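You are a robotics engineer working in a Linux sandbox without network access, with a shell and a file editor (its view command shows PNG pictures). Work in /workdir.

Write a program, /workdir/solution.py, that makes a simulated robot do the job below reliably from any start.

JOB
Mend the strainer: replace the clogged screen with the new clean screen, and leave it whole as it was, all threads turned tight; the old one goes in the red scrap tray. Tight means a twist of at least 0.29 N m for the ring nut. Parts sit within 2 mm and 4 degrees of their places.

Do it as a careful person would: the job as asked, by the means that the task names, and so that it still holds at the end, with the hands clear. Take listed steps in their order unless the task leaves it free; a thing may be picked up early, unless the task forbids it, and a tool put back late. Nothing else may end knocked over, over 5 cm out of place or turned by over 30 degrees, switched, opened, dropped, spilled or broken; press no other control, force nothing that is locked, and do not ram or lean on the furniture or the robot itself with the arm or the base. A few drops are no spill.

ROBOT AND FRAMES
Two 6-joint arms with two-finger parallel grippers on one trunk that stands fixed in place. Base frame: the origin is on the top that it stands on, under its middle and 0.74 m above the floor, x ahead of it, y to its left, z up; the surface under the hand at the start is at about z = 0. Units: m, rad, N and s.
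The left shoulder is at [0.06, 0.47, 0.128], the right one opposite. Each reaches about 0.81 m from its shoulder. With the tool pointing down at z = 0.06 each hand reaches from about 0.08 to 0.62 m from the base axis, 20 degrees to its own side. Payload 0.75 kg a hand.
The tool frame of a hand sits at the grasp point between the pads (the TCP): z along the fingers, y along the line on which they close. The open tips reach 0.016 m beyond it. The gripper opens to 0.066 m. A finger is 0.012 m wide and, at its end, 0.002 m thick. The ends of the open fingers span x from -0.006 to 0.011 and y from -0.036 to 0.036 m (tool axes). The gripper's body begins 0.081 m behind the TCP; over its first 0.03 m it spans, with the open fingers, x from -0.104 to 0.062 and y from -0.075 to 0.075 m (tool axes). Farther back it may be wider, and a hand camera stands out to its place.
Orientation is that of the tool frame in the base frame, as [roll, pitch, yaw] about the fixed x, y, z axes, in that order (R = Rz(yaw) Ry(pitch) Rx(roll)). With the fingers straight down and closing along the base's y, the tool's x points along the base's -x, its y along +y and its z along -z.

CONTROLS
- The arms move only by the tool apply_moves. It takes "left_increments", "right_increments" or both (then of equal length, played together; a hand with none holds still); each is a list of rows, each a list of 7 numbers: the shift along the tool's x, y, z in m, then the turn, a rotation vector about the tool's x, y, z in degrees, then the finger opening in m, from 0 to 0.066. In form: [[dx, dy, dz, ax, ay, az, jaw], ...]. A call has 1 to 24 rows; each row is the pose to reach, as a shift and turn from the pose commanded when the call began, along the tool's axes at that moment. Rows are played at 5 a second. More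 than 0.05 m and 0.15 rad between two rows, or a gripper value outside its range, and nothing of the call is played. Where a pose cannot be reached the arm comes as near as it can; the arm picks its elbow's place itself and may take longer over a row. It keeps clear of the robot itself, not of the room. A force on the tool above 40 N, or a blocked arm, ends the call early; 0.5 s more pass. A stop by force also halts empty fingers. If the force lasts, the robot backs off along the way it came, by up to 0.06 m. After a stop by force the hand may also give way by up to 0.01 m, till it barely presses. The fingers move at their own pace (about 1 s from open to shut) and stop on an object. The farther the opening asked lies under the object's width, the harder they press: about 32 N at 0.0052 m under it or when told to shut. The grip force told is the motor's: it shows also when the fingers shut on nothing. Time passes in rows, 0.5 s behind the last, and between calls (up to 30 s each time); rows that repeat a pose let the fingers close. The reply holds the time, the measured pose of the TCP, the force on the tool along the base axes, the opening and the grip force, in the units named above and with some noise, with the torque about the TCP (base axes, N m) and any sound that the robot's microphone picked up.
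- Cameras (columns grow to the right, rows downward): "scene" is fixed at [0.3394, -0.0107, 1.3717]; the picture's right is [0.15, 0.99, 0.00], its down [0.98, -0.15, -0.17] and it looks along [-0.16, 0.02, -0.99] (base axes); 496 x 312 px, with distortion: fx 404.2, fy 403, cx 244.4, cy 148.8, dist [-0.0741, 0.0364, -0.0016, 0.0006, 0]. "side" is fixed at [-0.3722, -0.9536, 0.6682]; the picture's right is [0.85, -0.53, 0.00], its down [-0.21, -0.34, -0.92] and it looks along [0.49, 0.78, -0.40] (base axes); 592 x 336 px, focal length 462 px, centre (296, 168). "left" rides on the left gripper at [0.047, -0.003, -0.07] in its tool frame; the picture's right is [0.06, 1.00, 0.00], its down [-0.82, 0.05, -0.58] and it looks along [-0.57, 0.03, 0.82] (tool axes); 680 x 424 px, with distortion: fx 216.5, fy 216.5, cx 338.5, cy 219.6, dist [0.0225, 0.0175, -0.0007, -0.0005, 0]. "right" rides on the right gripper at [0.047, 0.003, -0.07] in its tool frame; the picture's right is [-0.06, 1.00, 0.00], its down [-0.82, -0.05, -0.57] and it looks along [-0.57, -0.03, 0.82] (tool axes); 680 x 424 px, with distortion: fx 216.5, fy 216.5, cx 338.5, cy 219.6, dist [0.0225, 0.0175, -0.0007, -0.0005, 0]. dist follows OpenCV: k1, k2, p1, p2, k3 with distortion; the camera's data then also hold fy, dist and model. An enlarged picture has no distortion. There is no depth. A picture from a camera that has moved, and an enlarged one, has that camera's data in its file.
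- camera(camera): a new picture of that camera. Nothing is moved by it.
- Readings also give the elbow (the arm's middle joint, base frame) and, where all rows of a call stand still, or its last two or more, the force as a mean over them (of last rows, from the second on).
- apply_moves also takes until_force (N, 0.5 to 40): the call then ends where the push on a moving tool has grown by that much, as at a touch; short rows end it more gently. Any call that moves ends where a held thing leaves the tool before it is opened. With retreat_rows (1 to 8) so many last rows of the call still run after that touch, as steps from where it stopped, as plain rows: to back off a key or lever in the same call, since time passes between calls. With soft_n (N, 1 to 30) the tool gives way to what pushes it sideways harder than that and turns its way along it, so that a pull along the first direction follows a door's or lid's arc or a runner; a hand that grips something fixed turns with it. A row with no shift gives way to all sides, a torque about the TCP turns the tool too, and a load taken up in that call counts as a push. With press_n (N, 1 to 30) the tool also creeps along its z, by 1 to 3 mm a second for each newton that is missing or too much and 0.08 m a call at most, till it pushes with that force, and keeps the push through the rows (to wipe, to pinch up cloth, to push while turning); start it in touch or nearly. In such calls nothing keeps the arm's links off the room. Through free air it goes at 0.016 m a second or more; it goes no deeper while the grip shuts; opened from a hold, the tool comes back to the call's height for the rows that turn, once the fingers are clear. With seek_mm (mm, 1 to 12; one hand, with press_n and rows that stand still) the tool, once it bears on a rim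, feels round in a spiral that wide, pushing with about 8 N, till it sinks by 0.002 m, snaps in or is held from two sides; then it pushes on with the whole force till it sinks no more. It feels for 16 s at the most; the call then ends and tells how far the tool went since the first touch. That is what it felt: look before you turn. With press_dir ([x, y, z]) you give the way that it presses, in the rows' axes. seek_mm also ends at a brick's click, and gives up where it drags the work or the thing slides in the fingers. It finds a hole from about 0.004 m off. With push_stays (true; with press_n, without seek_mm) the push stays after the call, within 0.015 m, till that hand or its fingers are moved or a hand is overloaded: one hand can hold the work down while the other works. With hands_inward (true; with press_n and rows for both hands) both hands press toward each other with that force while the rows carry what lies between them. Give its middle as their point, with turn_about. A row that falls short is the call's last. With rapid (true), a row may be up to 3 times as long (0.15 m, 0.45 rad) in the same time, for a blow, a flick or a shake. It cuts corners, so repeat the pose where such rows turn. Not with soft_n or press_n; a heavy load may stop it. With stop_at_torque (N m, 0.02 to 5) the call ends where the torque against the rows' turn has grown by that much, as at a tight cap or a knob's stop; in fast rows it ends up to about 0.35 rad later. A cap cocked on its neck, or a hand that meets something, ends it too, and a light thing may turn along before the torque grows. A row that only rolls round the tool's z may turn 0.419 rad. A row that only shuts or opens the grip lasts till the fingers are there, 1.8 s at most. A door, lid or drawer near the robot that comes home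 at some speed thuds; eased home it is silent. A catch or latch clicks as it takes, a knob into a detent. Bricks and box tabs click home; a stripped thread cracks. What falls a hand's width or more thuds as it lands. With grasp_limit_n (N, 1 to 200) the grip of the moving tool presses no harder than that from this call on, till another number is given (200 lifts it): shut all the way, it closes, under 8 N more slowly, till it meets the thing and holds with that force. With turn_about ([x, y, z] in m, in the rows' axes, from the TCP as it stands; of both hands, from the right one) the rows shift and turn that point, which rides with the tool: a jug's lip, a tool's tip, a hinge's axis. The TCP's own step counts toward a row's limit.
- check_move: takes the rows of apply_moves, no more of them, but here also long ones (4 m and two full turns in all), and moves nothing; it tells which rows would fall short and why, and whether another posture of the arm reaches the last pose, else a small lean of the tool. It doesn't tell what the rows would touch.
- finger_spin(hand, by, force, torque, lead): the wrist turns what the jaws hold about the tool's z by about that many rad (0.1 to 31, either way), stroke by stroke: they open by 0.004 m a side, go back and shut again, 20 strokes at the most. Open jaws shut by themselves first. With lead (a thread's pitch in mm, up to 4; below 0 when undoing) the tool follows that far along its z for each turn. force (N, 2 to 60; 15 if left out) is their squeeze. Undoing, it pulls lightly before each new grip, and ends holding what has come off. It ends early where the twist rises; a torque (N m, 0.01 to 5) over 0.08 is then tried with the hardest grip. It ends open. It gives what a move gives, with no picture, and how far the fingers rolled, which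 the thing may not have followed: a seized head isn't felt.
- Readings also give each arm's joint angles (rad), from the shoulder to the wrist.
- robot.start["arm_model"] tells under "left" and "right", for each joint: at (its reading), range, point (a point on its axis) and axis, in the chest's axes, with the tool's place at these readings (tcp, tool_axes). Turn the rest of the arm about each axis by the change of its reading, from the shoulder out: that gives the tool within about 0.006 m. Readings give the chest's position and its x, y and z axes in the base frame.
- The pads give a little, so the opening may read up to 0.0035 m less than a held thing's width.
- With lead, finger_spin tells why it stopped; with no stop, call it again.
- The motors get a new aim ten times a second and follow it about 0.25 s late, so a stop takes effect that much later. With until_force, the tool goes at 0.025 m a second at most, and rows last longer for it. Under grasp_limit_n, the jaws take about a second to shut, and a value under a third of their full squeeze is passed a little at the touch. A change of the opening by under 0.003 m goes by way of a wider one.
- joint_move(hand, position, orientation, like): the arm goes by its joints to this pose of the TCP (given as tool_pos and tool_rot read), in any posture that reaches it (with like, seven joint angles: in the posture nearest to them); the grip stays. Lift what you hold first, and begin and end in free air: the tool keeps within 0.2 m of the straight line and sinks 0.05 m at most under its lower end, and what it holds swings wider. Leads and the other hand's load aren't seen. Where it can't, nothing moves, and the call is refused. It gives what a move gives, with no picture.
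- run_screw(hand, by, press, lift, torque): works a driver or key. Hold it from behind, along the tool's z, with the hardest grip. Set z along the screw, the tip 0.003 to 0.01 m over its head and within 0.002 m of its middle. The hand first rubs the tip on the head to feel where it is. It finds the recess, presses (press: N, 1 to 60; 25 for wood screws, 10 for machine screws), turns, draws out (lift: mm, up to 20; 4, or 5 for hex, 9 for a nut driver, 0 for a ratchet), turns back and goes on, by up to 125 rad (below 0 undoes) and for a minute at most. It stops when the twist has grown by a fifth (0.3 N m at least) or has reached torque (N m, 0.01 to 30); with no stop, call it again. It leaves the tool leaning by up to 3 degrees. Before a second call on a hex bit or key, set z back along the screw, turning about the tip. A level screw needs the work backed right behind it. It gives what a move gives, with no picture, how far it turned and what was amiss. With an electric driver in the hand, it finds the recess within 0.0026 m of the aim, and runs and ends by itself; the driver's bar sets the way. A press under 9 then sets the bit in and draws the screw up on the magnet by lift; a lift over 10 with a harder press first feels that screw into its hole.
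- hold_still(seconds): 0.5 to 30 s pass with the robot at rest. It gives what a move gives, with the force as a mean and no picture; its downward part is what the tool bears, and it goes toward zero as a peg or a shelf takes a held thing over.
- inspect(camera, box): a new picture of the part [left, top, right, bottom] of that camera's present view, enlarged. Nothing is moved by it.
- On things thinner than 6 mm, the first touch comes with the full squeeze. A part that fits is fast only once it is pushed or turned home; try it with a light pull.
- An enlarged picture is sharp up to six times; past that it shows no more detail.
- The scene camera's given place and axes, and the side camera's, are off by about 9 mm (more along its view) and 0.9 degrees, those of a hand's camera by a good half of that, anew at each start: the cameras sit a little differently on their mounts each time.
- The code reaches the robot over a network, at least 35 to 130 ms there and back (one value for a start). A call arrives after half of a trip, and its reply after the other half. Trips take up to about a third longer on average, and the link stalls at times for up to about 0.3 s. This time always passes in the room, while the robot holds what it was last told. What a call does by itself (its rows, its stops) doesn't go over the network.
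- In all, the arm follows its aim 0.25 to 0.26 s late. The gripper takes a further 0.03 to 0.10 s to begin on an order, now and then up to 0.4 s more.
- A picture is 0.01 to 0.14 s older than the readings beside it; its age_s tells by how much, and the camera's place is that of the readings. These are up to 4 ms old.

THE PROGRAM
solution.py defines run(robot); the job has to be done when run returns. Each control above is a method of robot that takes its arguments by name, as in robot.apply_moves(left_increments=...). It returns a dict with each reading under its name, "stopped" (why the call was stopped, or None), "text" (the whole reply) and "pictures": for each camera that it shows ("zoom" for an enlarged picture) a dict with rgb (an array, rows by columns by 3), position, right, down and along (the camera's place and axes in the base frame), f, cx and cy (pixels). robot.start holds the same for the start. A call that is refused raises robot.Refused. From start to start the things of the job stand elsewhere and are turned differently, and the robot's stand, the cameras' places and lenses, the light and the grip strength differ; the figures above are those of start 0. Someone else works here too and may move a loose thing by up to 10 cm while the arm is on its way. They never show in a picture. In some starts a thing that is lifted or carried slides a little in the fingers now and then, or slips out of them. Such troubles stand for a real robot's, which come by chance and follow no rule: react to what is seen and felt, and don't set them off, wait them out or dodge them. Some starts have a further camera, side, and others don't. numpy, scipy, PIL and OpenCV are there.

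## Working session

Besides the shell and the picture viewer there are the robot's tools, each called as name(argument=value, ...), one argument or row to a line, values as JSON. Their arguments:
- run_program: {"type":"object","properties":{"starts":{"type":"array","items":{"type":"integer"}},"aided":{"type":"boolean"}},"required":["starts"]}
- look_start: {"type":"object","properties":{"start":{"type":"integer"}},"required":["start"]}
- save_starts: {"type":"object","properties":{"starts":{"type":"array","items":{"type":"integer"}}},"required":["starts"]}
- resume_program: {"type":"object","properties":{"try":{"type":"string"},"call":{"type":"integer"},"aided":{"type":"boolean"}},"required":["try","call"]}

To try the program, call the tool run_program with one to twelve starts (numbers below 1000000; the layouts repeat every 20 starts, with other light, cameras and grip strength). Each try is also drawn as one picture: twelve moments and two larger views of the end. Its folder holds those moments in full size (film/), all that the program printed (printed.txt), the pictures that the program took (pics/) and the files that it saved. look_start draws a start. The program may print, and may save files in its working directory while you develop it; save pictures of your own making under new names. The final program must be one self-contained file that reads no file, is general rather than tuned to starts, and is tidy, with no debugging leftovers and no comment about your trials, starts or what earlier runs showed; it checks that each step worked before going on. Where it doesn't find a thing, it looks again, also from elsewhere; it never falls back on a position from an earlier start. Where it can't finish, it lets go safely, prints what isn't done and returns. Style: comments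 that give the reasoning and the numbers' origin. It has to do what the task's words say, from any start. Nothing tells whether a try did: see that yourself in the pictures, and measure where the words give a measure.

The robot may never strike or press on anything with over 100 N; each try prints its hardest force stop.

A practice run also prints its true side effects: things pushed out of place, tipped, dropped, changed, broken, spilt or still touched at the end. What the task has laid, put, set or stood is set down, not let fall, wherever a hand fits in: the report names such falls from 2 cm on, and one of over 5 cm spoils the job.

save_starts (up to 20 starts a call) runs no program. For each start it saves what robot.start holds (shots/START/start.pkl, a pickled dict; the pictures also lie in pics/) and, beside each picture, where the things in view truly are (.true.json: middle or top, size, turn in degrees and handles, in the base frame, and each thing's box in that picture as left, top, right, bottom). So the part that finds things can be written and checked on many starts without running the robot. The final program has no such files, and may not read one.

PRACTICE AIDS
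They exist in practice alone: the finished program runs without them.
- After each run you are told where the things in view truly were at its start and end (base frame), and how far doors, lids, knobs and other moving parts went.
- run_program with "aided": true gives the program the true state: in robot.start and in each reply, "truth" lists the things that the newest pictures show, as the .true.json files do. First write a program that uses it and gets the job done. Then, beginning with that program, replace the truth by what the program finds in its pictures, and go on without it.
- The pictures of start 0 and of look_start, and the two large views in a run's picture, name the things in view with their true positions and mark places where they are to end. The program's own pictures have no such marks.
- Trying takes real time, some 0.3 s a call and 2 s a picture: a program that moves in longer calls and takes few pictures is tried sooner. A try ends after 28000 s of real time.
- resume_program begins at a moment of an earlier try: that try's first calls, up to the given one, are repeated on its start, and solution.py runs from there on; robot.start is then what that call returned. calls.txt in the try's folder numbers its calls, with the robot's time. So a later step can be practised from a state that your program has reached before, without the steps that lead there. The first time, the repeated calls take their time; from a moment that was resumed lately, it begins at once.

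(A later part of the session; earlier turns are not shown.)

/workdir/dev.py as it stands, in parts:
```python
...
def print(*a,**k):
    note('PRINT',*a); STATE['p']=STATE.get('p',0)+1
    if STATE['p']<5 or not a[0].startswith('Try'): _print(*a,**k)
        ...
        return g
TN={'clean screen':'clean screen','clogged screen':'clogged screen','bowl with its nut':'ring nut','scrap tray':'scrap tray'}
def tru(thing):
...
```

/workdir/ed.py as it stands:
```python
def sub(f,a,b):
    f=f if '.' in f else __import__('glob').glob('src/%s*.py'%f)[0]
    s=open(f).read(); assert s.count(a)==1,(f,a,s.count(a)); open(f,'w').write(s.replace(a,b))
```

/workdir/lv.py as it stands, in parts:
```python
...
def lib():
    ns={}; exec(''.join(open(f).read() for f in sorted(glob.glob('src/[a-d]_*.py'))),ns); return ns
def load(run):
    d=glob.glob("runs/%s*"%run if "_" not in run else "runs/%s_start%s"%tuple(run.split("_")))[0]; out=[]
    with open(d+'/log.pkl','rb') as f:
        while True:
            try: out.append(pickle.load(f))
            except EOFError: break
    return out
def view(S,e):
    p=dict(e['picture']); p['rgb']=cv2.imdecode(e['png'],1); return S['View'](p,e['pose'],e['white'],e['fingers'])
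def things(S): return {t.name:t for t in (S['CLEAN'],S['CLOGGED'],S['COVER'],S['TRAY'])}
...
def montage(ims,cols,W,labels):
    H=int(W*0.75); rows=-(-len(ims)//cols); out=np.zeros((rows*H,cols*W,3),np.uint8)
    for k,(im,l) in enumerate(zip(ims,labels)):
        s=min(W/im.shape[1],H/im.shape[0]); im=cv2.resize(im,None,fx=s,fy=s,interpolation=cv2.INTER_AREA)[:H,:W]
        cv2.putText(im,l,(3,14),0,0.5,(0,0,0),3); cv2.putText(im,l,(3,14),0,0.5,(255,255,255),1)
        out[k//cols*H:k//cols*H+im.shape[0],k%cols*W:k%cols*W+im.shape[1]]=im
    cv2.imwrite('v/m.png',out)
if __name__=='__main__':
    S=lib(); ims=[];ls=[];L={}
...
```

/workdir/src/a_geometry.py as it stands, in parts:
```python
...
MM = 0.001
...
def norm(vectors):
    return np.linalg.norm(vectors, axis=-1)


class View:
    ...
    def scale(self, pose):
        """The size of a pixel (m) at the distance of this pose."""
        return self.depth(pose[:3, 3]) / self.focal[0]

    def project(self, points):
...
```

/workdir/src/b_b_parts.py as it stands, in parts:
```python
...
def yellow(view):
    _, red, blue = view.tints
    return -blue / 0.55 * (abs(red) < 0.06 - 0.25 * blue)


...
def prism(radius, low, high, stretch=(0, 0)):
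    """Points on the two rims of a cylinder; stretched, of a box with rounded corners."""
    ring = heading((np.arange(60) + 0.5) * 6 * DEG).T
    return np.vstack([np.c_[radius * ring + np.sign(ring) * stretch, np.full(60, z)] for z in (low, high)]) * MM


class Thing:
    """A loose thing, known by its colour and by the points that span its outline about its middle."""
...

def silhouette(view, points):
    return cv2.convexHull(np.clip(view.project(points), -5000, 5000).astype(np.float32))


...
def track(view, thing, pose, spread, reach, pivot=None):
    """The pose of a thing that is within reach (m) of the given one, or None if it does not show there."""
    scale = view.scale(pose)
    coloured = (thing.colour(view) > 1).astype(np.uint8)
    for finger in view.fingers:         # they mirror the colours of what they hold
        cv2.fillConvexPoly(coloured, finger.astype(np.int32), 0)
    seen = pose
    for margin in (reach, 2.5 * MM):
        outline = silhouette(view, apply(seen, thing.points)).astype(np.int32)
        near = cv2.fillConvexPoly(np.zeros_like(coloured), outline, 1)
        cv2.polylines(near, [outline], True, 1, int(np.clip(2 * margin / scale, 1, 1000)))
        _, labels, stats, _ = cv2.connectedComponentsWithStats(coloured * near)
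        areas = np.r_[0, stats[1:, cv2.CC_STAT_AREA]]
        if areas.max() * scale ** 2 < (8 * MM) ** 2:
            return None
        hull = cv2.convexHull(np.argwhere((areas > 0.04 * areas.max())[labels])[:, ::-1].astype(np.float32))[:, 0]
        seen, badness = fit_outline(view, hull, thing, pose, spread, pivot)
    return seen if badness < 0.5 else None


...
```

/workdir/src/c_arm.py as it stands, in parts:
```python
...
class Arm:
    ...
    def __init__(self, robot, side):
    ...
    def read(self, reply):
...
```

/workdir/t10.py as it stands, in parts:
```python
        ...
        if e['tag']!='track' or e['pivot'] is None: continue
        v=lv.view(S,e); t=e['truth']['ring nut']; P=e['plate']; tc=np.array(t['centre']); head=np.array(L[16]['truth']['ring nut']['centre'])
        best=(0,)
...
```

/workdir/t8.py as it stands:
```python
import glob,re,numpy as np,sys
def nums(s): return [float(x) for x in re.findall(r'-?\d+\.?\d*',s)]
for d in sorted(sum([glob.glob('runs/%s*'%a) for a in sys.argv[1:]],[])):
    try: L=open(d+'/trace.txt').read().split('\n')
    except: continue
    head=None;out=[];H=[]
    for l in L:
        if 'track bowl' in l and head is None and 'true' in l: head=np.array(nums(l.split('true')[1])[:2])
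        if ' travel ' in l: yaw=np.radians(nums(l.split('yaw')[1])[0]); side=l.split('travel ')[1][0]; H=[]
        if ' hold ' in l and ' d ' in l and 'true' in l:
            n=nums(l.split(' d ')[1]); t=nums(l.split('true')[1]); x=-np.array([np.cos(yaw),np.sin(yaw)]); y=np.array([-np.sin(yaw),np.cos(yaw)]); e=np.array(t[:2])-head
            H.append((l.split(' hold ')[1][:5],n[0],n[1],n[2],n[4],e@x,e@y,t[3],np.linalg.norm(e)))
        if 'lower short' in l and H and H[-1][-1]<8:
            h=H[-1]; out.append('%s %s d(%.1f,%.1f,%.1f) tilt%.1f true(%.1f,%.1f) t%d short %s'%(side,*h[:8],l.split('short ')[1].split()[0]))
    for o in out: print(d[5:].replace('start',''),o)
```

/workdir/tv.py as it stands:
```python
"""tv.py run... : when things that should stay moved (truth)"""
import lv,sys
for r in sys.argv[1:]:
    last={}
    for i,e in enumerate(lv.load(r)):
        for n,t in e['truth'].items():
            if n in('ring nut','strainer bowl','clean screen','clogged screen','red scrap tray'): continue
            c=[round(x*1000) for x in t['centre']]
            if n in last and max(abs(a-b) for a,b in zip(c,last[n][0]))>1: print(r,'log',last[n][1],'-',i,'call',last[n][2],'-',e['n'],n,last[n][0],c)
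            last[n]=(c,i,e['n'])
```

View /workdir/v/m.png

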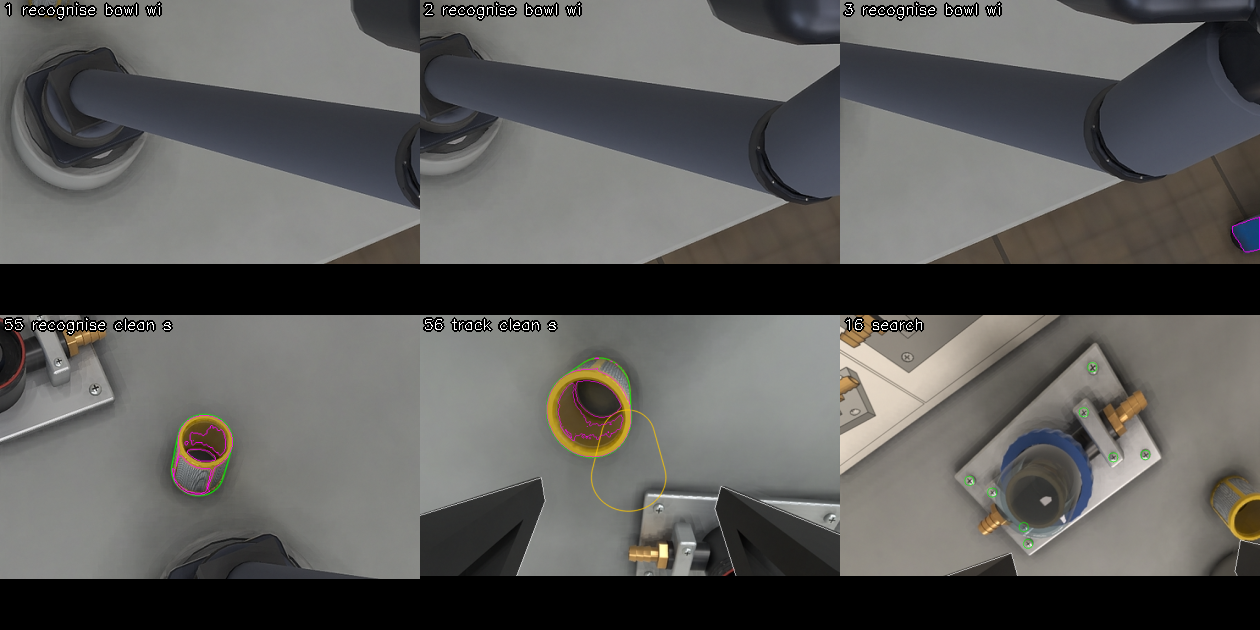

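```bash
cd /workdir && python3 t8.py 022_start23 022_start25; awk '/== scrap_clogged/{f=1} /== put_cover_on/{f=0} f' runs/022_start25/trace.txt | grep -v "cand\|sight [4-8]" | cut -c1-170 | head -120
```

```text
022_23 r clean d(1.7,-0.0,-1.8) tilt0.3 true(-0.7,1.2) t1 short 9.6
022_23 r clean d(1.6,-0.0,-1.8) tilt0.3 true(-1.2,-0.7) t1 short -0.1
022_23 l bowl  d(0.9,0.6,-0.6) tilt0.1 true(0.0,0.0) t0 short 0.2
022_25 l clean d(1.2,0.2,-1.8) tilt7.2 true(3.2,-0.2) t6 short 13.5
022_25 l clean d(1.2,0.3,-1.7) tilt7.0 true(3.2,-0.2) t6 short 6.3
022_25 l clean d(1.2,0.2,-1.8) tilt7.0 true(4.1,-0.0) t6 short 1.9
022_25 l bowl  d(-0.1,0.6,-1.5) tilt-0.1 true(0.0,1.0) t1 short 1.6
287 #149 == scrap_clogged
294 #151 travel left [200. 300. 300.] yaw -0 pitch 0 miss [ 1.5 -2.4 -1.3]
297 #152 travel right [ 361.3 -267.7  150. ] yaw 34 pitch 0 miss [1.9 0.5 6.7]
297 #153 [35] track scrap t d [-8.1  3.4 -0.1] [-0.  -0.  -2.4] at [ 353.2 -264.3   16.9] bad 0.01 true [ 350. -260.   18.] 0
308 #155 travel right [204.1  26.2 132. ] yaw 150 pitch 40 miss [ 1.3  0.8 -3.5]
308 #156 [36] track clogged d [-0.6  0.2  1.3] [-0.   0.   0.8] at [203.5  26.4  67.3] bad 0.24 true [200.  30.  66.] 0
313 #159    settle [-0.3  0.   2. ]
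313 #160 [37] track clogged d [ 0.2 -0.  -1.5] [-0.   0.   0.4] at [203.7  26.4  65.8] bad 0.07 true [200.  30.  66.] 0
317 #162    settle [-0.6 -0.3 -1.4]
317 #163 [38] track clogged d [ 0.1 -0.2 -0.9] [-0.   0.  -0.5] at [203.9  26.2  64.9] bad 0.07 true [200.  30.  66.] 0
318 #164    settle [-0.2  0.1  1.5]
320 #165 jaw right [204.4  26.2  69.8] yaw 150 pitch 40 w 29.4 32.5
323 #167 [39] hold clogged d [-0.1 -0.1  0.2] [-0.  0. -0.] at [-3.6 -0.1  3.7] bad 0.00 true [200.  29.  97.] 1
335 #169 travel right [ 353.2 -263.9   97.2] yaw -75 pitch 40 miss [ 5.  -0.2 -2.2]
335 #170 [40] hold clogged d [-0.1 -0.1 -0.1] [-0.  0. -0.] at [-3.6 -0.1  3.4] bad 0.00 true [ 347. -260.   88.] 2
335 #171 [41] overlap 0.91 [ 353.2 -264.3   16.9] true [ 350. -260.   18.] 0
338 #173    settle [-0.3 -0.4 -1.1]
338 #174 [42] hold clogged d [-0.1 -0.1 -0.1] [-0.  0. -0.] at [-3.6 -0.1  3.3] bad 0.00 true [ 352. -259.   72.] 1
340 #175    settle [-0.1 -1.3 -0.7]
340 #176 [43] hold clogged d [-0.1 -0.1 -0.2] [-0.  0. -0.] at [-3.6 -0.1  3.3] bad 0.00 true [ 351. -258.   38.] 1
343 #178       lag 1.1 z 48.0 [4.4, -0.1, -2.7]
344 #179       lag 0.6 z 43.5 [1.2, -0.3, -2.6]
346 #180       lag 4.6 z 43.5 [-5.8, -2.2, 2.7]
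347 #181 lower short 6.6 miss [-0.7 -2.1]
349 #182 jaw right [ 354.  -261.5   44.2] yaw -75 pitch 41 w 47.5 0.0
353 #184 jaw right [ 354.  -261.3  103.4] yaw -75 pitch 41 w 66.0 0.2
360 #186 travel right [ 353.2 -264.3  150. ] yaw 35 pitch 0 miss [ 0.6 -1.  -1.5]
360 #187 [44] track scrap t d [-2.5  0.2  2.6] [ 0.  -0.2 -0.4] at [ 350.7 -264.1   19.6] bad 0.03 true [ 350. -260.   18.] 0
362 #188 travel right [ 353.9 -262.2  150. ] yaw 35 pitch 0 miss [-0.5  0.2  1.7]
362 #189 [45] track clogged d [-1.7  1.6 -1. ] [-0.1 -0.9  0. ] at [ 352.2 -260.6   38.3] bad 0.02 true [ 352. -257.   32.] 0
362 #189 == seat_clean
362 #191 [47] recog clean s [121.9 -88.1  28.4] 1 bad 0.10 true [117. -81.  28.] 0
368 #192 travel right [ 200. -300.  300.] yaw -0 pitch 0 miss [-0.6  1.4 -1.9]
376 #194 travel left [121.9 -88.1  94.4] yaw 180 pitch 0 miss [-1.   1.1  1.3]
376 #195 [48] track clean s d [-2.7  4.7 -2.4] [-0.1  0.1  0.4] at [119.2 -83.4  26.1] bad 0.41 true [117. -81.  28.] 0
379 #197    settle [ 0.7 -0.4 -2.5]
379 #198 [49] track clean s d [-0.5 -0.4 -1. ] [-0.1  0.1 -0.5] at [118.7 -83.8  25. ] bad 0.40 true [117. -81.  28.] 0
383 #200    settle [-0.2  0.3  1.2]
383 #201 [50] track clean s d [-2.6 -0.3 -1.5] [ 0.1  0.4 -0.4] at [116.1 -84.   23.5] bad 0.41 true [117. -81.  28.] 0
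385 #202    settle [ 0.2 -0.3  0.7]
387 #203 jaw left [116.3 -84.3  30.2] yaw -180 pitch 0 w 29.7 32.8
389 #205 [51] hold clean s d [ 3.   0.1 -3.2] [0.3 0.5 0. ] at [2.7 0.1 3.5] bad 0.18 true [116. -82.  52.] 0
394 #206 travel left [201.3  25.7  99.5] yaw -166 pitch 1 miss [-1.2 -0.5 -3.7]
396 #208    settle [ 0.2 -0.   0. ]
396 #209 [52] hold clean s d [ 4.2 -0.  -4. ] [0.2 0.7 0. ] at [ 4.  -0.   2.7] bad 0.10 true [201.  31.  97.] 1
396 #209 [53] hold clean s d [ 1.2  0.  -1.9] [ 0.5  7.3 -0. ] at [1.  0.  4.8] bad 0.11 true [201.  31.  97.] 1
398 #210    settle [ 0.5 -0.3  0.2]
398 #211 [54] hold clean s d [ 4.1 -0.1 -4. ] [0.1 0.7 0. ] at [ 3.9 -0.1  2.7] bad 0.22 true [202.  31.  98.] 6
398 #211 [55] hold clean s d [ 1.1  0.1 -1.8] [ 0.5  7.2 -0. ] at [0.9 0.1 4.9] bad 0.22 true [202.  31.  98.] 6
404 #215    settle [-0.5  0.3 -1. ]
404 #216 [56] hold clean s d [ 4.2  0.1 -3.8] [ 0.2  0.7 -0. ] at [3.9 0.1 2.9] bad 0.10 true [203.  31.  83.] 6
404 #216 [57] hold clean s d [ 1.2  0.2 -1.8] [ 0.2  7.2 -0. ] at [1.  0.2 4.9] bad 0.10 true [203.  31.  83.] 6
408 #218       lag 3.6 z 84.5 [-3.8, 9.9, -4.1]
409 #219 lower short 13.5 miss [-0.2 -1.2]
413 #222    settle [-0.4 -0.1 -0.5]
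413 #223 [58] hold clean s d [ 4.1  0.1 -3.8] [ 0.2  0.7 -0. ] at [3.9 0.1 2.9] bad 0.14 true [203.  31.  83.] 6
413 #223 [59] hold clean s d [ 1.2  0.3 -1.7] [ 0.4  7.  -0. ] at [1.  0.3 5. ] bad 0.13 true [203.  31.  83.] 6
417 #225       lag 1.2 z 82.3 [-0.4, -0.5, -1.0]
418 #226       lag 0.7 z 77.7 [-0.1, -0.1, -1.6]
420 #227       lag 4.3 z 77.4 [-2.0, 7.2, 0.8]
421 #228 lower short 6.3 miss [-0.8  4.4]
425 #231    settle [ 0.4  0.2 -0.4]
425 #232 [60] hold clean s d [ 4.1  0.2 -3.8] [ 0.2  0.7 -0. ] at [3.9 0.2 2.9] bad 0.11 true [204.  31.  83.] 6
425 #232 [61] hold clean s d [ 1.2  0.2 -1.8] [0.2 7.  0. ] at [1.  0.2 4.9] bad 0.10 true [204.  31.  83.] 6
428 #234       lag 3.3 z 84.1 [3.0, -10.3, 2.6]
430 #235       lag 3.1 z 80.1 [2.2, -4.1, 0.8]
432 #236       lag 2.4 z 75.4 [-1.3, 2.2, -0.5]
433 #237       lag 3.9 z 72.9 [-2.5, 7.6, -5.2]
434 #238 lower short 1.9 miss [ 2.1 -0.5]
436 #239 jaw left [201.8  26.5  73.3] yaw -166 pitch 6 w 47.0 0.1
440 #241 jaw left [201.4  27.  136.1] yaw -166 pitch 6 w 66.0 0.0
440 #242 [62] track clean s d [-0.4  0.1 -1.1] [ 0. -0.  1.] at [203.7  26.3  64.9] bad 0.03 true [200.  30.  66.] 0
```

```bash
cd /workdir && python3 lv.py 022_25 3 420 48 49 50 51 52 53; python3 tv.py 022_25
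```

```text
(no output)
```

View /workdir/v/m.png

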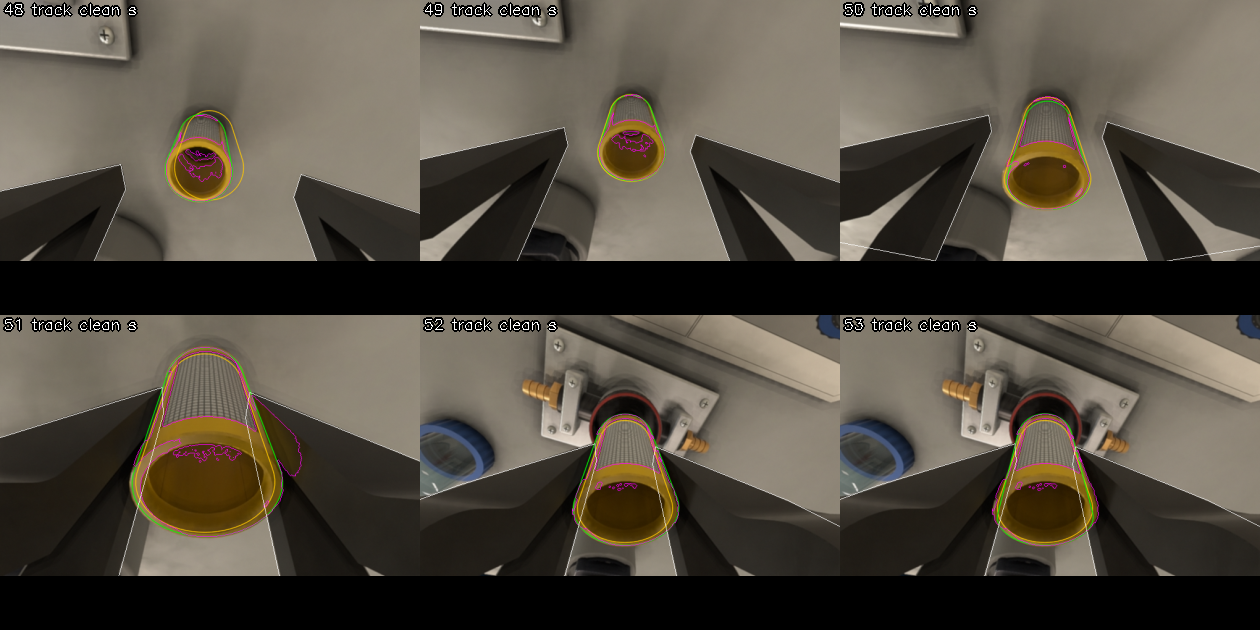

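```bash
cd /workdir && cat > t11.py <<'E'
import lv,sys,numpy as np,cv2
np.set_printoptions(precision=1,suppress=True,linewidth=200)
S=lv.lib(); ims=[]
for a in sys.argv[1:]:
    r,i=a.split(':'); e=lv.load(r)[int(i)]; v=lv.view(S,e); th=lv.things(S)[e['thing']]
    hs=[]; f0=S['fit_outline']
    def f(view,hull,*x): hs.append(hull); r=f0(view,hull,*x); print('  fit',r[0][:3,3]*1000,round(r[1],2)); return r
    S['fit_outline']=f
    p=S['track'](v,th,e['start'],e['spread'],e['reach'],e['pivot']); S['fit_outline']=f0
    p=e['result'] if p is None else p
    D=S['DIRECTIONS']; px=v.project(S['apply'](p,th.points))
    print(a,v.rgb.shape,'scale',v.scale(p)*1000); print(((px@D).max(0)-(hs[-1]@D).max(0))*v.scale(p)*1000)
    im=v.rgb[...,::-1].copy(); m=(th.colour(v)>1).astype(np.uint8); cv2.drawContours(im,cv2.findContours(m,cv2.RETR_LIST,cv2.CHAIN_APPROX_NONE)[0],-1,(255,0,255),1)
    cv2.polylines(im,[hs[-1].astype(np.int32)],True,(255,0,0),1); cv2.polylines(im,[cv2.convexHull(px.astype(np.int32))],True,(0,255,0),1)
    lo=np.maximum(px.min(0)-25,0).astype(int); hi=(px.max(0)+25).astype(int); ims.append(cv2.resize(im[lo[1]:hi[1],lo[0]:hi[0]],None,fx=3,fy=3,interpolation=0))
lv.montage(ims,3,430,sys.argv[1:])
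E
python3 t11.py 022_25:48 022_25:50 022_28:56
```

```text
  fit [119.2 -83.4  26.1] 0.41
  fit [119.2 -83.4  26.1] 0.41
022_25:48 (423, 680, 3) scale 0.35945712774808286
[ 0.6  0.3  0.3  0.2  0.2  0.2  0.3  0.2  0.2  0.2  0.2  0.1  0.3  0.2  0.2  0.2  0.2  0.2  0.2  0.1  0.1  0.2  0.3  0.3  0.6  0.3  0.3  0.3  1.1  1.8  2.6  3.6  4.8  6.1  7.6  9.1 10.7 12.3 12.6
 11.1  9.6  8.2  6.9  5.7  4.7  3.7  1.7  0.4]
  fit [116.1 -84.   23.5] 0.41
  fit [116.1 -84.   23.5] 0.41
022_25:50 (423, 680, 3) scale 0.33809963033402435
[ 0.1  0.1  0.2  0.2  0.3  0.3  0.4  0.3  0.2  0.2  0.2  0.1  0.2 -0.  -0.1  0.1  0.2  0.2  0.3  0.1  0.2  0.2  0.2  0.2  0.1 -1.  -1.9  0.4  1.   1.6  2.4  3.3  4.4  5.7  7.   8.5  8.7  7.3  5.9
  4.8  3.7  2.8  2.1  1.5  1.2  0.9 -0.1 -0.1]
  fit [ 85.5 -23.1  26.2] 0.66
  fit [ 85.6 -23.   26.1] 0.35
022_28:56 (423, 680, 3) scale 0.28717670644126464
[0.3 0.1 0.1 0.2 0.1 0.2 0.2 0.2 0.2 0.2 0.2 0.2 0.1 0.2 0.2 0.2 0.2 0.2 0.2 0.2 0.2 0.2 0.1 0.1 0.2 0.1 0.1 0.1 0.1 0.2 0.2 0.1 0.8 2.2 3.3 4.5 4.9 5.  5.3 5.7 6.3 6.3 6.  5.3 4.6 3.2 1.9 0.8]
```

View /workdir/v/m.png

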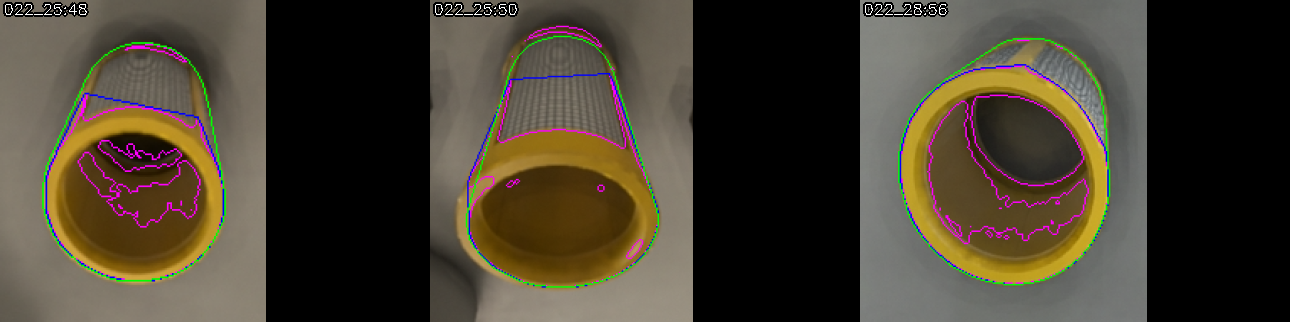

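```bash
cd /workdir && cat > t12.py <<'E'
import lv,sys,glob,numpy as np,cv2
np.set_printoptions(precision=2,suppress=True,linewidth=200)
S=lv.lib(); T=lv.things(S)
for d in sorted(glob.glob('runs/02[12]*')):
    r=d[5:].replace('start',''); L=lv.load(r); R=[];B=[]
    for e in L:
        if e['tag']=='track' and e['thing']=='clean screen' and e['result'] is not None:
            v=lv.view(S,e); l,red,blue=v.tints
            px=v.project(S['apply'](e['result'],S['prism'](14.5,28 if e['result'][2,2]>0 else -28,28 if e['result'][2,2]>0 else -28)))
            b=S['sample'](blue,px); rr=S['sample'](red,px); ok=b<-.5
            R+=list((rr/-b)[ok]); 
        if e['tag']=='track' and e['thing']=='bowl with its nut' and e['pivot'] is None and e['plate'] is not None and len(B)<3000:
            v=lv.view(S,e); l,red,blue=v.tints
            m=np.zeros(l.shape,np.uint8)
            for s in(-1,1): cv2.fillConvexPoly(m,S['silhouette'](v,S['apply'](e['plate'],[[x,s*y,z] for x in(-.008,.008) for y in(.06,.085) for z in (.015,.03)])).astype(np.int32),1)
            k=(m>0)&(blue<-.5); B+=list((red/-blue)[k][::20])
    if R: print(r,'screen',np.percentile(R,[1,10,50,90,99]),'brass',np.percentile(B,[1,10,50,90]) if B else '')
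E
python3 t12.py
```

```text
021_12 screen [0.13 0.14 0.16 0.22 0.3 ] brass [0.11 0.52 0.57 0.61]
021_14 screen [0.12 0.14 0.17 0.23 0.29] brass [0.52 0.54 0.56 0.6 ]
021_15 screen [0.12 0.14 0.17 0.2  0.25] brass [0.16 0.5  0.56 1.01]
021_16 screen [0.13 0.14 0.17 0.21 0.25] brass [0.48 0.51 0.55 0.6 ]
021_17 screen [0.13 0.14 0.17 0.21 0.28] brass [0.5  0.52 0.57 0.72]
021_3 screen [0.11 0.13 0.14 0.18 0.23] brass [0.14 0.53 0.56 0.59]
022_18 screen [0.13 0.15 0.17 0.22 0.26] brass [0.12 0.53 0.58 0.63]
022_19 screen [0.15 0.17 0.2  0.25 0.31] brass [0.48 0.53 0.58 0.63]
022_20 screen [0.12 0.14 0.16 0.2  0.23] brass [0.15 0.49 0.54 0.61]
022_21 screen [0.12 0.14 0.16 0.22 0.29] brass [0.17 0.49 0.53 0.57]
022_22 screen [0.12 0.12 0.14 0.2  0.27] brass [0.48 0.52 0.56 0.6 ]
022_23 screen [0.12 0.14 0.17 0.23 0.29] brass [0.1  0.48 0.53 0.58]
022_24 screen [0.15 0.15 0.16 0.17 0.2 ] brass [0.5  0.52 0.55 0.6 ]
022_25 screen [0.14 0.16 0.2  0.27 0.31] brass [0.49 0.51 0.54 0.59]
022_26 screen [0.13 0.14 0.18 0.24 0.29] brass [0.5  0.53 0.56 0.62]
022_27 screen [0.13 0.14 0.16 0.21 0.26] brass [0.15 0.51 0.56 0.62]
022_28 screen [0.14 0.14 0.15 0.18 0.18] brass [0.52 0.55 0.58 0.62]
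022_29 screen [0.12 0.13 0.16 0.21 0.24] brass [0.1  0.48 0.53 0.58]/workdir/t12.py:16: RuntimeWarning: divide by zero encountered in divide
  k=(m>0)&(blue<-.5); B+=list((red/-blue)[k][::20])
```

```bash
cd /workdir && cat > t13.py <<'E'
"""t13.py variant runs: refit logged tracks with source substitutions; prints stats"""
import lv,sys,glob,numpy as np,cv2,pickle
from multiprocessing import Pool
np.set_printoptions(precision=2,suppress=True,linewidth=200)
SRC=''.join(open(f).read() for f in sorted(glob.glob('src/[a-d]_*.py')))
gate=[("abs(red) < 0.06 - 0.25 * blue","abs(red) < 0.02 - 0.38 * blue")]
small=[("0.04 * areas.max()","0.005 * areas.max()")]
def ad(lo,n): return [("coloured = (thing.colour(view) > 1).astype(np.uint8)","st=thing.colour(view).astype(np.float32); coloured=(st>np.clip(cv2.dilate(st,np.ones((%d,%d)))/2,%g,1)).astype(np.uint8)"%(n,n,lo))]
V=dict(old=[],gate=gate,small=gate+small,ad5=gate+small+ad(.5,9),ad7=gate+small+ad(.7,9))
def job(a):
    name,r=a; src=SRC
    for x,y in V[name]: assert x in src; src=src.replace(x,y)
    S={}; exec(src,S); T=lv.things(S); out=[]; f0=S['fit_outline']; st={}
    def f(*x): q=f0(*x); st['b']=q[1]; return q
    S['fit_outline']=f
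    for i,e in enumerate(lv.load(r)):
        if e['tag']=='track' and 'badness' in e and e['result'] is not None:
            if e['thing'].startswith('bowl') and i%3: continue
            v=lv.view(S,e); st['b']=9; p=S['track'](v,T[e['thing']],e['start'],e['spread'],e['reach'],e['pivot'])
            t=e['truth'].get({'bowl with its nut':'ring nut'}.get(e['thing'],e['thing']))
            kind='hold' if e['pivot'] is not None else 'head' if S['apart'](e['start'],e['plate'])<.01 else 'bench'
            out.append((e['thing'][:5],kind,r,i,st['b'],None if p is None else p[:3,3],e['result'][:3,3],t and np.array(t['centre']),e['plate'][:3,3]))
    return name,out
if __name__=='__main__':
    runs=[d[5:].replace('start','') for a in sys.argv[2:] for d in sorted(glob.glob('runs/%s*'%a))]; R={}
    for n,o in Pool().map(job,[(n,r) for n in sys.argv[1].split(',') for r in runs]): R.setdefault(n,[]).extend(o)
    for key in sorted({x[:2] for x in R[sys.argv[1].split(',')[0]]}):
        for n,o in R.items():
            X=[x for x in o if x[:2]==key]; G=[x for x in X if x[5] is not None]; b=np.array([x[4] for x in X])
            dz=np.array([x[5][2]-x[7][2] for x in G if x[7] is not None])*1000 if key[1]!='hold' else np.zeros(1)
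            print(*key,n,len(X),'none',len(X)-len(G),'bad',np.percentile(b,[50,90,100]),'dz',np.percentile(dz,[0,10,50,90,100]),'chg %.1f'%max(np.linalg.norm(x[5]-x[6])*1000 for x in G),[(x[2],x[3]) for x in X if x[4]>.3][:3])
E
nproc; time OMP_NUM_THREADS=1 python3 t13.py old,gate,small,ad5,ad7 021 022
```

```text
2
bowl  bench old 16 none 0 bad [0.03 0.07 0.08] dz [-0.49 -0.03  0.37  1.59  2.12] chg 0.0 []
bowl  bench gate 16 none 0 bad [0.03 0.07 0.08] dz [-0.49 -0.03  0.37  1.59  2.12] chg 0.0 []
bowl  bench small 16 none 0 bad [0.03 0.07 0.08] dz [-0.49 -0.03  0.37  1.59  2.12] chg 0.0 []
bowl  bench ad5 16 none 0 bad [0.02 0.03 0.04] dz [-0.76 -0.29  0.19  1.36  2.1 ] chg 0.8 []
bowl  bench ad7 16 none 0 bad [0.02 0.04 0.04] dz [-0.65 -0.19  0.2   1.4   2.1 ] chg 0.5 []
bowl  head old 138 none 0 bad [0.05 0.09 0.2 ] dz [-1.63 -0.93 -0.12  0.54  1.55] chg 0.0 []
bowl  head gate 138 none 0 bad [0.05 0.09 0.2 ] dz [-1.63 -0.93 -0.12  0.54  1.55] chg 0.0 []
bowl  head small 138 none 8 bad [0.05 0.13 0.81] dz [-1.63 -0.93 -0.1   0.58  1.55] chg 1.6 [('021_15', 84), ('021_17', 75), ('021_3', 21)]
bowl  head ad5 138 none 30 bad [0.04 0.77 0.86] dz [-1.84 -0.95 -0.22  0.54  1.52] chg 1.4 [('021_12', 72), ('021_12', 75), ('021_15', 18)]
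bowl  head ad7 138 none 22 bad [0.04 0.76 0.84] dz [-1.78 -0.91 -0.16  0.54  1.36] chg 1.2 [('021_15', 18), ('021_15', 21), ('021_15', 75)]
bowl  hold old 38 none 0 bad [0.04 0.06 0.1 ] dz [0. 0. 0. 0. 0.] chg 0.0 []
bowl  hold gate 38 none 0 bad [0.04 0.06 0.1 ] dz [0. 0. 0. 0. 0.] chg 0.0 []
bowl  hold small 38 none 0 bad [0.04 0.06 0.1 ] dz [0. 0. 0. 0. 0.] chg 0.0 []
bowl  hold ad5 38 none 0 bad [0.02 0.04 0.22] dz [0. 0. 0. 0. 0.] chg 1.6 []
bowl  hold ad7 38 none 0 bad [0.02 0.04 0.21] dz [0. 0. 0. 0. 0.] chg 0.9 []
clean bench old 65 none 0 bad [0.15 0.38 0.43] dz [-4.48 -1.98 -1.45 -0.16  0.33] chg 0.0 [('021_14', 73), ('022_19', 50), ('022_22', 48)]
clean bench gate 65 none 0 bad [0.15 0.38 0.43] dz [-4.48 -1.98 -1.45 -0.13  0.33] chg 0.4 [('021_14', 73), ('022_19', 50), ('022_22', 48)]
clean bench small 65 none 0 bad [0.11 0.36 0.39] dz [-2.97 -1.98 -1.45 -0.17  0.33] chg 3.3 [('022_19', 50), ('022_23', 48), ('022_28', 56)]
clean bench ad5 65 none 4 bad [0.04 0.07 0.58] dz [-2.02 -1.68 -0.93  0.39  1.09] chg 4.5 [('022_28', 59), ('022_28', 65), ('022_28', 86)]
clean bench ad7 65 none 0 bad [0.03 0.09 0.2 ] dz [-2.46 -1.84 -1.1   0.16  0.79] chg 4.1 []
clean head old 16 none 0 bad [0.03 0.05 0.14] dz [-1.31 -1.06 -0.65 -0.    0.08] chg 0.0 []
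clean head gate 16 none 0 bad [0.03 0.05 0.14] dz [-1.21 -1.01 -0.62  0.01  0.08] chg 0.1 []
clean head small 16 none 0 bad [0.03 0.05 0.06] dz [-1.21 -1.01 -0.62  0.01  0.08] chg 0.3 []
clean head ad5 16 none 0 bad [0.03 0.08 0.4 ] dz [-0.85 -0.73 -0.39  0.14  0.74] chg 2.3 [('022_19', 68)]
clean head ad7 16 none 0 bad [0.03 0.05 0.1 ] dz [-0.88 -0.76 -0.52  0.12  0.15] chg 0.6 []
clean hold old 80 none 0 bad [0.04 0.22 0.28] dz [0. 0. 0. 0. 0.] chg 0.0 []
clean hold gate 80 none 0 bad [0.05 0.23 0.28] dz [0. 0. 0. 0. 0.] chg 0.1 []
clean hold small 80 none 0 bad [0.05 0.23 0.28] dz [0. 0. 0. 0. 0.] chg 0.1 []
clean hold ad5 80 none 0 bad [0.05 0.24 0.3 ] dz [0. 0. 0. 0. 0.] chg 1.2 []
clean hold ad7 80 none 0 bad [0.05 0.23 0.28] dz [0. 0. 0. 0. 0.] chg 1.0 []
clogg bench old 34 none 0 bad [0.02 0.02 0.03] dz [-2.48 -2.1   0.2   1.29  6.3 ] chg 0.0 []
clogg bench gate 34 none 0 bad [0.02 0.02 0.03] dz [-2.48 -2.1   0.2   1.29  6.3 ] chg 0.0 []
clogg bench small 34 none 0 bad [0.02 0.02 0.03] dz [-2.48 -2.1   0.2   1.29  6.3 ] chg 0.0 []
clogg bench ad5 34 none 0 bad [0.02 0.02 0.03] dz [-2.48 -2.1   0.2   1.29  6.3 ] chg 0.0 []
clogg bench ad7 34 none 0 bad [0.02 0.02 0.03] dz [-2.48 -2.1   0.2   1.29  6.3 ] chg 0.0 []
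clogg head old 54 none 0 bad [0.13 0.25 0.32] dz [-2.43 -1.9  -1.42 -0.64  1.26] chg 0.0 [('022_26', 36), ('022_29', 37)]
clogg head gate 54 none 0 bad [0.13 0.25 0.32] dz [-2.43 -1.9  -1.42 -0.64  1.26] chg 0.0 [('022_26', 36), ('022_29', 37)]
clogg head small 54 none 0 bad [0.14 0.26 0.32] dz [-2.43 -1.9  -1.42 -0.64  1.74] chg 1.0 [('022_26', 36), ('022_29', 37)]
clogg head ad5 54 none 0 bad [0.16 0.27 0.33] dz [-2.14 -1.48 -1.09 -0.41  1.74] chg 1.9 [('022_29', 37)]
clogg head ad7 54 none 0 bad [0.15 0.26 0.32] dz [-2.13 -1.49 -1.11 -0.53  1.74] chg 1.6 [('022_29', 37)]
clogg hold old 72 none 0 bad [0.01 0.07 0.23] dz [0. 0. 0. 0. 0.] chg 0.0 []
clogg hold gate 72 none 0 bad [0.01 0.07 0.23] dz [0. 0. 0. 0. 0.] chg 0.0 []
clogg hold small 72 none 0 bad [0.01 0.08 0.22] dz [0. 0. 0. 0. 0.] chg 6.9 []
clogg hold ad5 72 none 0 bad [0.01 0.08 0.23] dz [0. 0. 0. 0. 0.] chg 6.9 []
clogg hold ad7 72 none 0 bad [0.01 0.08 0.23] dz [0. 0. 0. 0. 0.] chg 6.9 []
scrap bench old 51 none 0 bad [0.01 0.02 0.03] dz [-5.79 -4.55 -2.72 -1.72  2.42] chg 0.0 []
scrap bench gate 51 none 0 bad [0.01 0.02 0.03] dz [-5.79 -4.55 -2.72 -1.72  2.42] chg 0.0 []
scrap bench small 51 none 0 bad [0.01 0.02 0.03] dz [-5.79 -4.55 -2.72 -1.72  2.42] chg 0.0 []
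scrap bench ad5 51 none 0 bad [0.01 0.02 0.03] dz [-5.52 -4.42 -2.45 -1.53  2.58] chg 0.5 []
scrap bench ad7 51 none 0 bad [0.01 0.02 0.03] dz [-5.52 -4.42 -2.45 -1.53  2.58] chg 0.5 []
real	5m2.905s
user	9m18.589s
sys	0m11.297s
```

```bash
cd /workdir && python3 - <<'E'
from ed import sub
sub('b_b','abs(red) < 0.06 - 0.25 * blue)','abs(red) < 0.02 - 0.38 * blue)     # its red is 0.1 to 0.3 of this; brass has 0.5')
sub('b_b','''    def __init__(self, name, colour, points, width=None, grip=0.0, core=None):
        self.name, self.colour, self.points = name, colour, points
''','''    def __init__(self, name, colour, points, width=None, grip=0.0, core=None, thin=False):
        self.name, self.colour, self.points = name, colour, points
        self.thin = thin            # the colour lies on thin rims, which show faintly and in pieces
''')
sub('b_b','''CLEAN = Thing("clean screen", yellow, prism(16, -28, 28), width=31 * MM, grip=6 * MM)''','''CLEAN = Thing("clean screen", yellow, prism(16, -28, 28), width=31 * MM, grip=6 * MM, thin=True)''')
sub('b_b','''    scale = view.scale(pose)
    coloured = (thing.colour(view) > 1).astype(np.uint8)
''','''    scale, strength = view.scale(pose), thing.colour(view)
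    edge = np.clip(cv2.dilate(strength, np.ones((9, 9))) / 2, 0.7, 1) if thing.thin else 1
    coloured, least = (strength > edge).astype(np.uint8), 0.005 if thing.thin else 0.04
''')
sub('b_b','areas > 0.04 * areas.max()','areas > least * areas.max()')
E
cat > t14.py <<'E'
import lv,sys,glob,numpy as np,cv2
np.set_printoptions(precision=1,suppress=True,linewidth=200)
S=lv.lib(); T=lv.things(S); f0=S['fit_outline']; st={}
def f(*x): q=f0(*x); st['b']=q[1]; return q
S['fit_outline']=f
for d in sorted(glob.glob('runs/02[12]*')):
    r=d[5:].replace('start',''); L=lv.load(r); n=0
    for i,e in enumerate(L):
        if e['tag']=='track' and e['thing']=='clean screen' and e['pivot'] is not None and n<2:
            n+=1; v=lv.view(S,e); o=[]
            for sp in ('IN_HAND','PIVOTED'):
                p=S['track'](v,T[e['thing']],e['start'],S[sp],e['reach'],e['pivot']); dd=S['difference'](p,e['start']); o.append('%s tilt %.1f bad %.2f'%(dd[:3]*1000,np.degrees(dd[4]),st['b']))
            print(r,i,*o,sep=' | ')
E
python3 t14.py; python3 t11.py 022_25:52 022_23:52 022_19:54 | grep -v "^\[\|^ [ 0-9-]"
```

```text
021_12 | 55 | [-0.   0.  -0.3] tilt 0.0 bad 0.01 | [-0.   0.  -0.3] tilt 0.0 bad 0.01
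021_12 | 56 | [ 1.  -0.2 -0.7] tilt 0.2 bad 0.05 | [ 0.3 -0.1 -0. ] tilt 1.6 bad 0.05
021_14 | 76 | [ 0.7  0.1 -0.7] tilt 0.1 bad 0.01 | [ 0.2  0.2 -0.2] tilt 1.0 bad 0.01
021_14 | 77 | [ 1.8 -0.  -1.2] tilt 0.3 bad 0.16 | [0.3 0.1 0.3] tilt 3.2 bad 0.20
021_15 | 56 | [ 0.   0.1 -0.2] tilt -0.0 bad 0.01 | [ 0.1  0.1 -0.3] tilt -0.2 bad 0.01
021_15 | 57 | [ 0.8 -0.  -0.5] tilt 0.1 bad 0.03 | [ 0.2 -0.  -0. ] tilt 1.2 bad 0.03
021_16 | 51 | [ 0.1  0.2 -0.4] tilt 0.1 bad 0.01 | [-0.   0.2 -0.3] tilt 0.4 bad 0.01
021_16 | 52 | [ 1.  -0.  -1.1] tilt 0.2 bad 0.06 | [ 0.4  0.  -0.6] tilt 1.5 bad 0.04
021_17 | 56 | [ 0.2  0.  -0.2] tilt 0.1 bad 0.03 | [-0.  -0.   0.1] tilt 0.6 bad 0.02
021_17 | 57 | [ 0.8 -0.1 -0.1] tilt 0.1 bad 0.03 | [ 0.2 -0.1  0.5] tilt 1.3 bad 0.02
021_3 | 58 | [ 0.1 -0.1 -0.3] tilt 0.1 bad 0.03 | [-0.1 -0.1 -0.1] tilt 0.4 bad 0.03
021_3 | 59 | [ 1.2 -0.1 -0.6] tilt 0.2 bad 0.09 | [ 0.4 -0.1  0.2] tilt 1.9 bad 0.10
022_18 | 52 | [-0.5  0.1 -1.5] tilt -0.1 bad 0.04 | [-0.1  0.1 -1.8] tilt -1.2 bad 0.03
022_18 | 53 | [ 0.4  0.  -1.7] tilt 0.1 bad 0.05 | [ 0.1  0.  -1.5] tilt 1.0 bad 0.04
022_19 | 51 | [ 0.  -0.3 -0.3] tilt 0.0 bad 0.14 | [-0.  -0.3 -0.4] tilt 0.1 bad 0.13
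022_19 | 53 | [ 1.5 -0.7 -1.3] tilt 0.3 bad 0.28 | [ 0.5 -0.5 -0.9] tilt 3.9 bad 0.25
022_20 | 51 | [-0.  -0.  -0.4] tilt 0.0 bad 0.00 | [-0.  -0.  -0.4] tilt 0.0 bad 0.00
022_20 | 52 | [ 0.7 -0.1 -0.9] tilt 0.1 bad 0.03 | [ 0.2 -0.1 -0.4] tilt 1.2 bad 0.02
022_21 | 51 | [ 0.1 -0.1 -0.3] tilt 0.1 bad 0.02 | [-0.1 -0.1 -0.1] tilt 0.5 bad 0.01
022_21 | 52 | [ 0.9  0.  -0.7] tilt 0.1 bad 0.05 | [ 0.2  0.  -0.1] tilt 1.4 bad 0.04
022_22 | 51 | [ 0.2 -0.1 -0.2] tilt 0.1 bad 0.01 | [-0.  -0.1  0. ] tilt 0.5 bad 0.01
022_22 | 52 | [ 1.2 -0.1 -0.5] tilt 0.2 bad 0.09 | [0.3 0.  0.3] tilt 2.2 bad 0.08
022_23 | 51 | [ 0.5 -0.1 -1. ] tilt 0.1 bad 0.01 | [ 0.2 -0.1 -0.8] tilt 0.7 bad 0.01
022_23 | 52 | [ 1.6  0.  -1.8] tilt 0.3 bad 0.05 | [ 0.5 -0.1 -0.9] tilt 2.4 bad 0.05
022_25 | 51 | [ 3.4  0.1 -3.6] tilt 0.6 bad 0.13 | [ 0.9  0.2 -1.9] tilt 5.8 bad 0.20
022_25 | 52 | [ 4.5 -0.2 -4.3] tilt 0.8 bad 0.10 | [ 1.3 -0.  -2.1] tilt 7.9 bad 0.11
022_26 | 52 | [-0.3  0.3 -0.8] tilt 0.0 bad 0.11 | [-0.4  0.3 -0.8] tilt 0.1 bad 0.10
022_26 | 53 | [ 1.5 -0.1  1.7] tilt 0.2 bad 0.05 | [0.4 0.  2.9] tilt 2.2 bad 0.04
022_27 | 51 | [ 0.1  0.  -0.2] tilt 0.0 bad 0.01 | [ 0.   0.  -0.1] tilt 0.2 bad 0.01
022_27 | 52 | [ 0.8 -0.  -0.5] tilt 0.1 bad 0.04 | [ 0.2 -0.   0.1] tilt 1.7 bad 0.03
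022_29 | 52 | [ 0.3  0.1 -0.2] tilt 0.1 bad 0.01 | [ 0.   0.1 -0.1] tilt 0.5 bad 0.01
022_29 | 53 | [ 1.1  0.1 -0.5] tilt 0.2 bad 0.15 | [0.3 0.2 0.1] tilt 1.8 bad 0.17
022_25:52 (423, 680, 3) scale 0.2726250411061562
022_23:52 (423, 680, 3) scale 0.2738197829954899Traceback (most recent call last):
  File "/workdir/t11.py", line 5, in <module>
    r,i=a.split(':'); e=lv.load(r)[int(i)]; v=lv.view(S,e); th=lv.things(S)[e['thing']]
                                                                            ~^^^^^^^^^
KeyError: 'thing'
```

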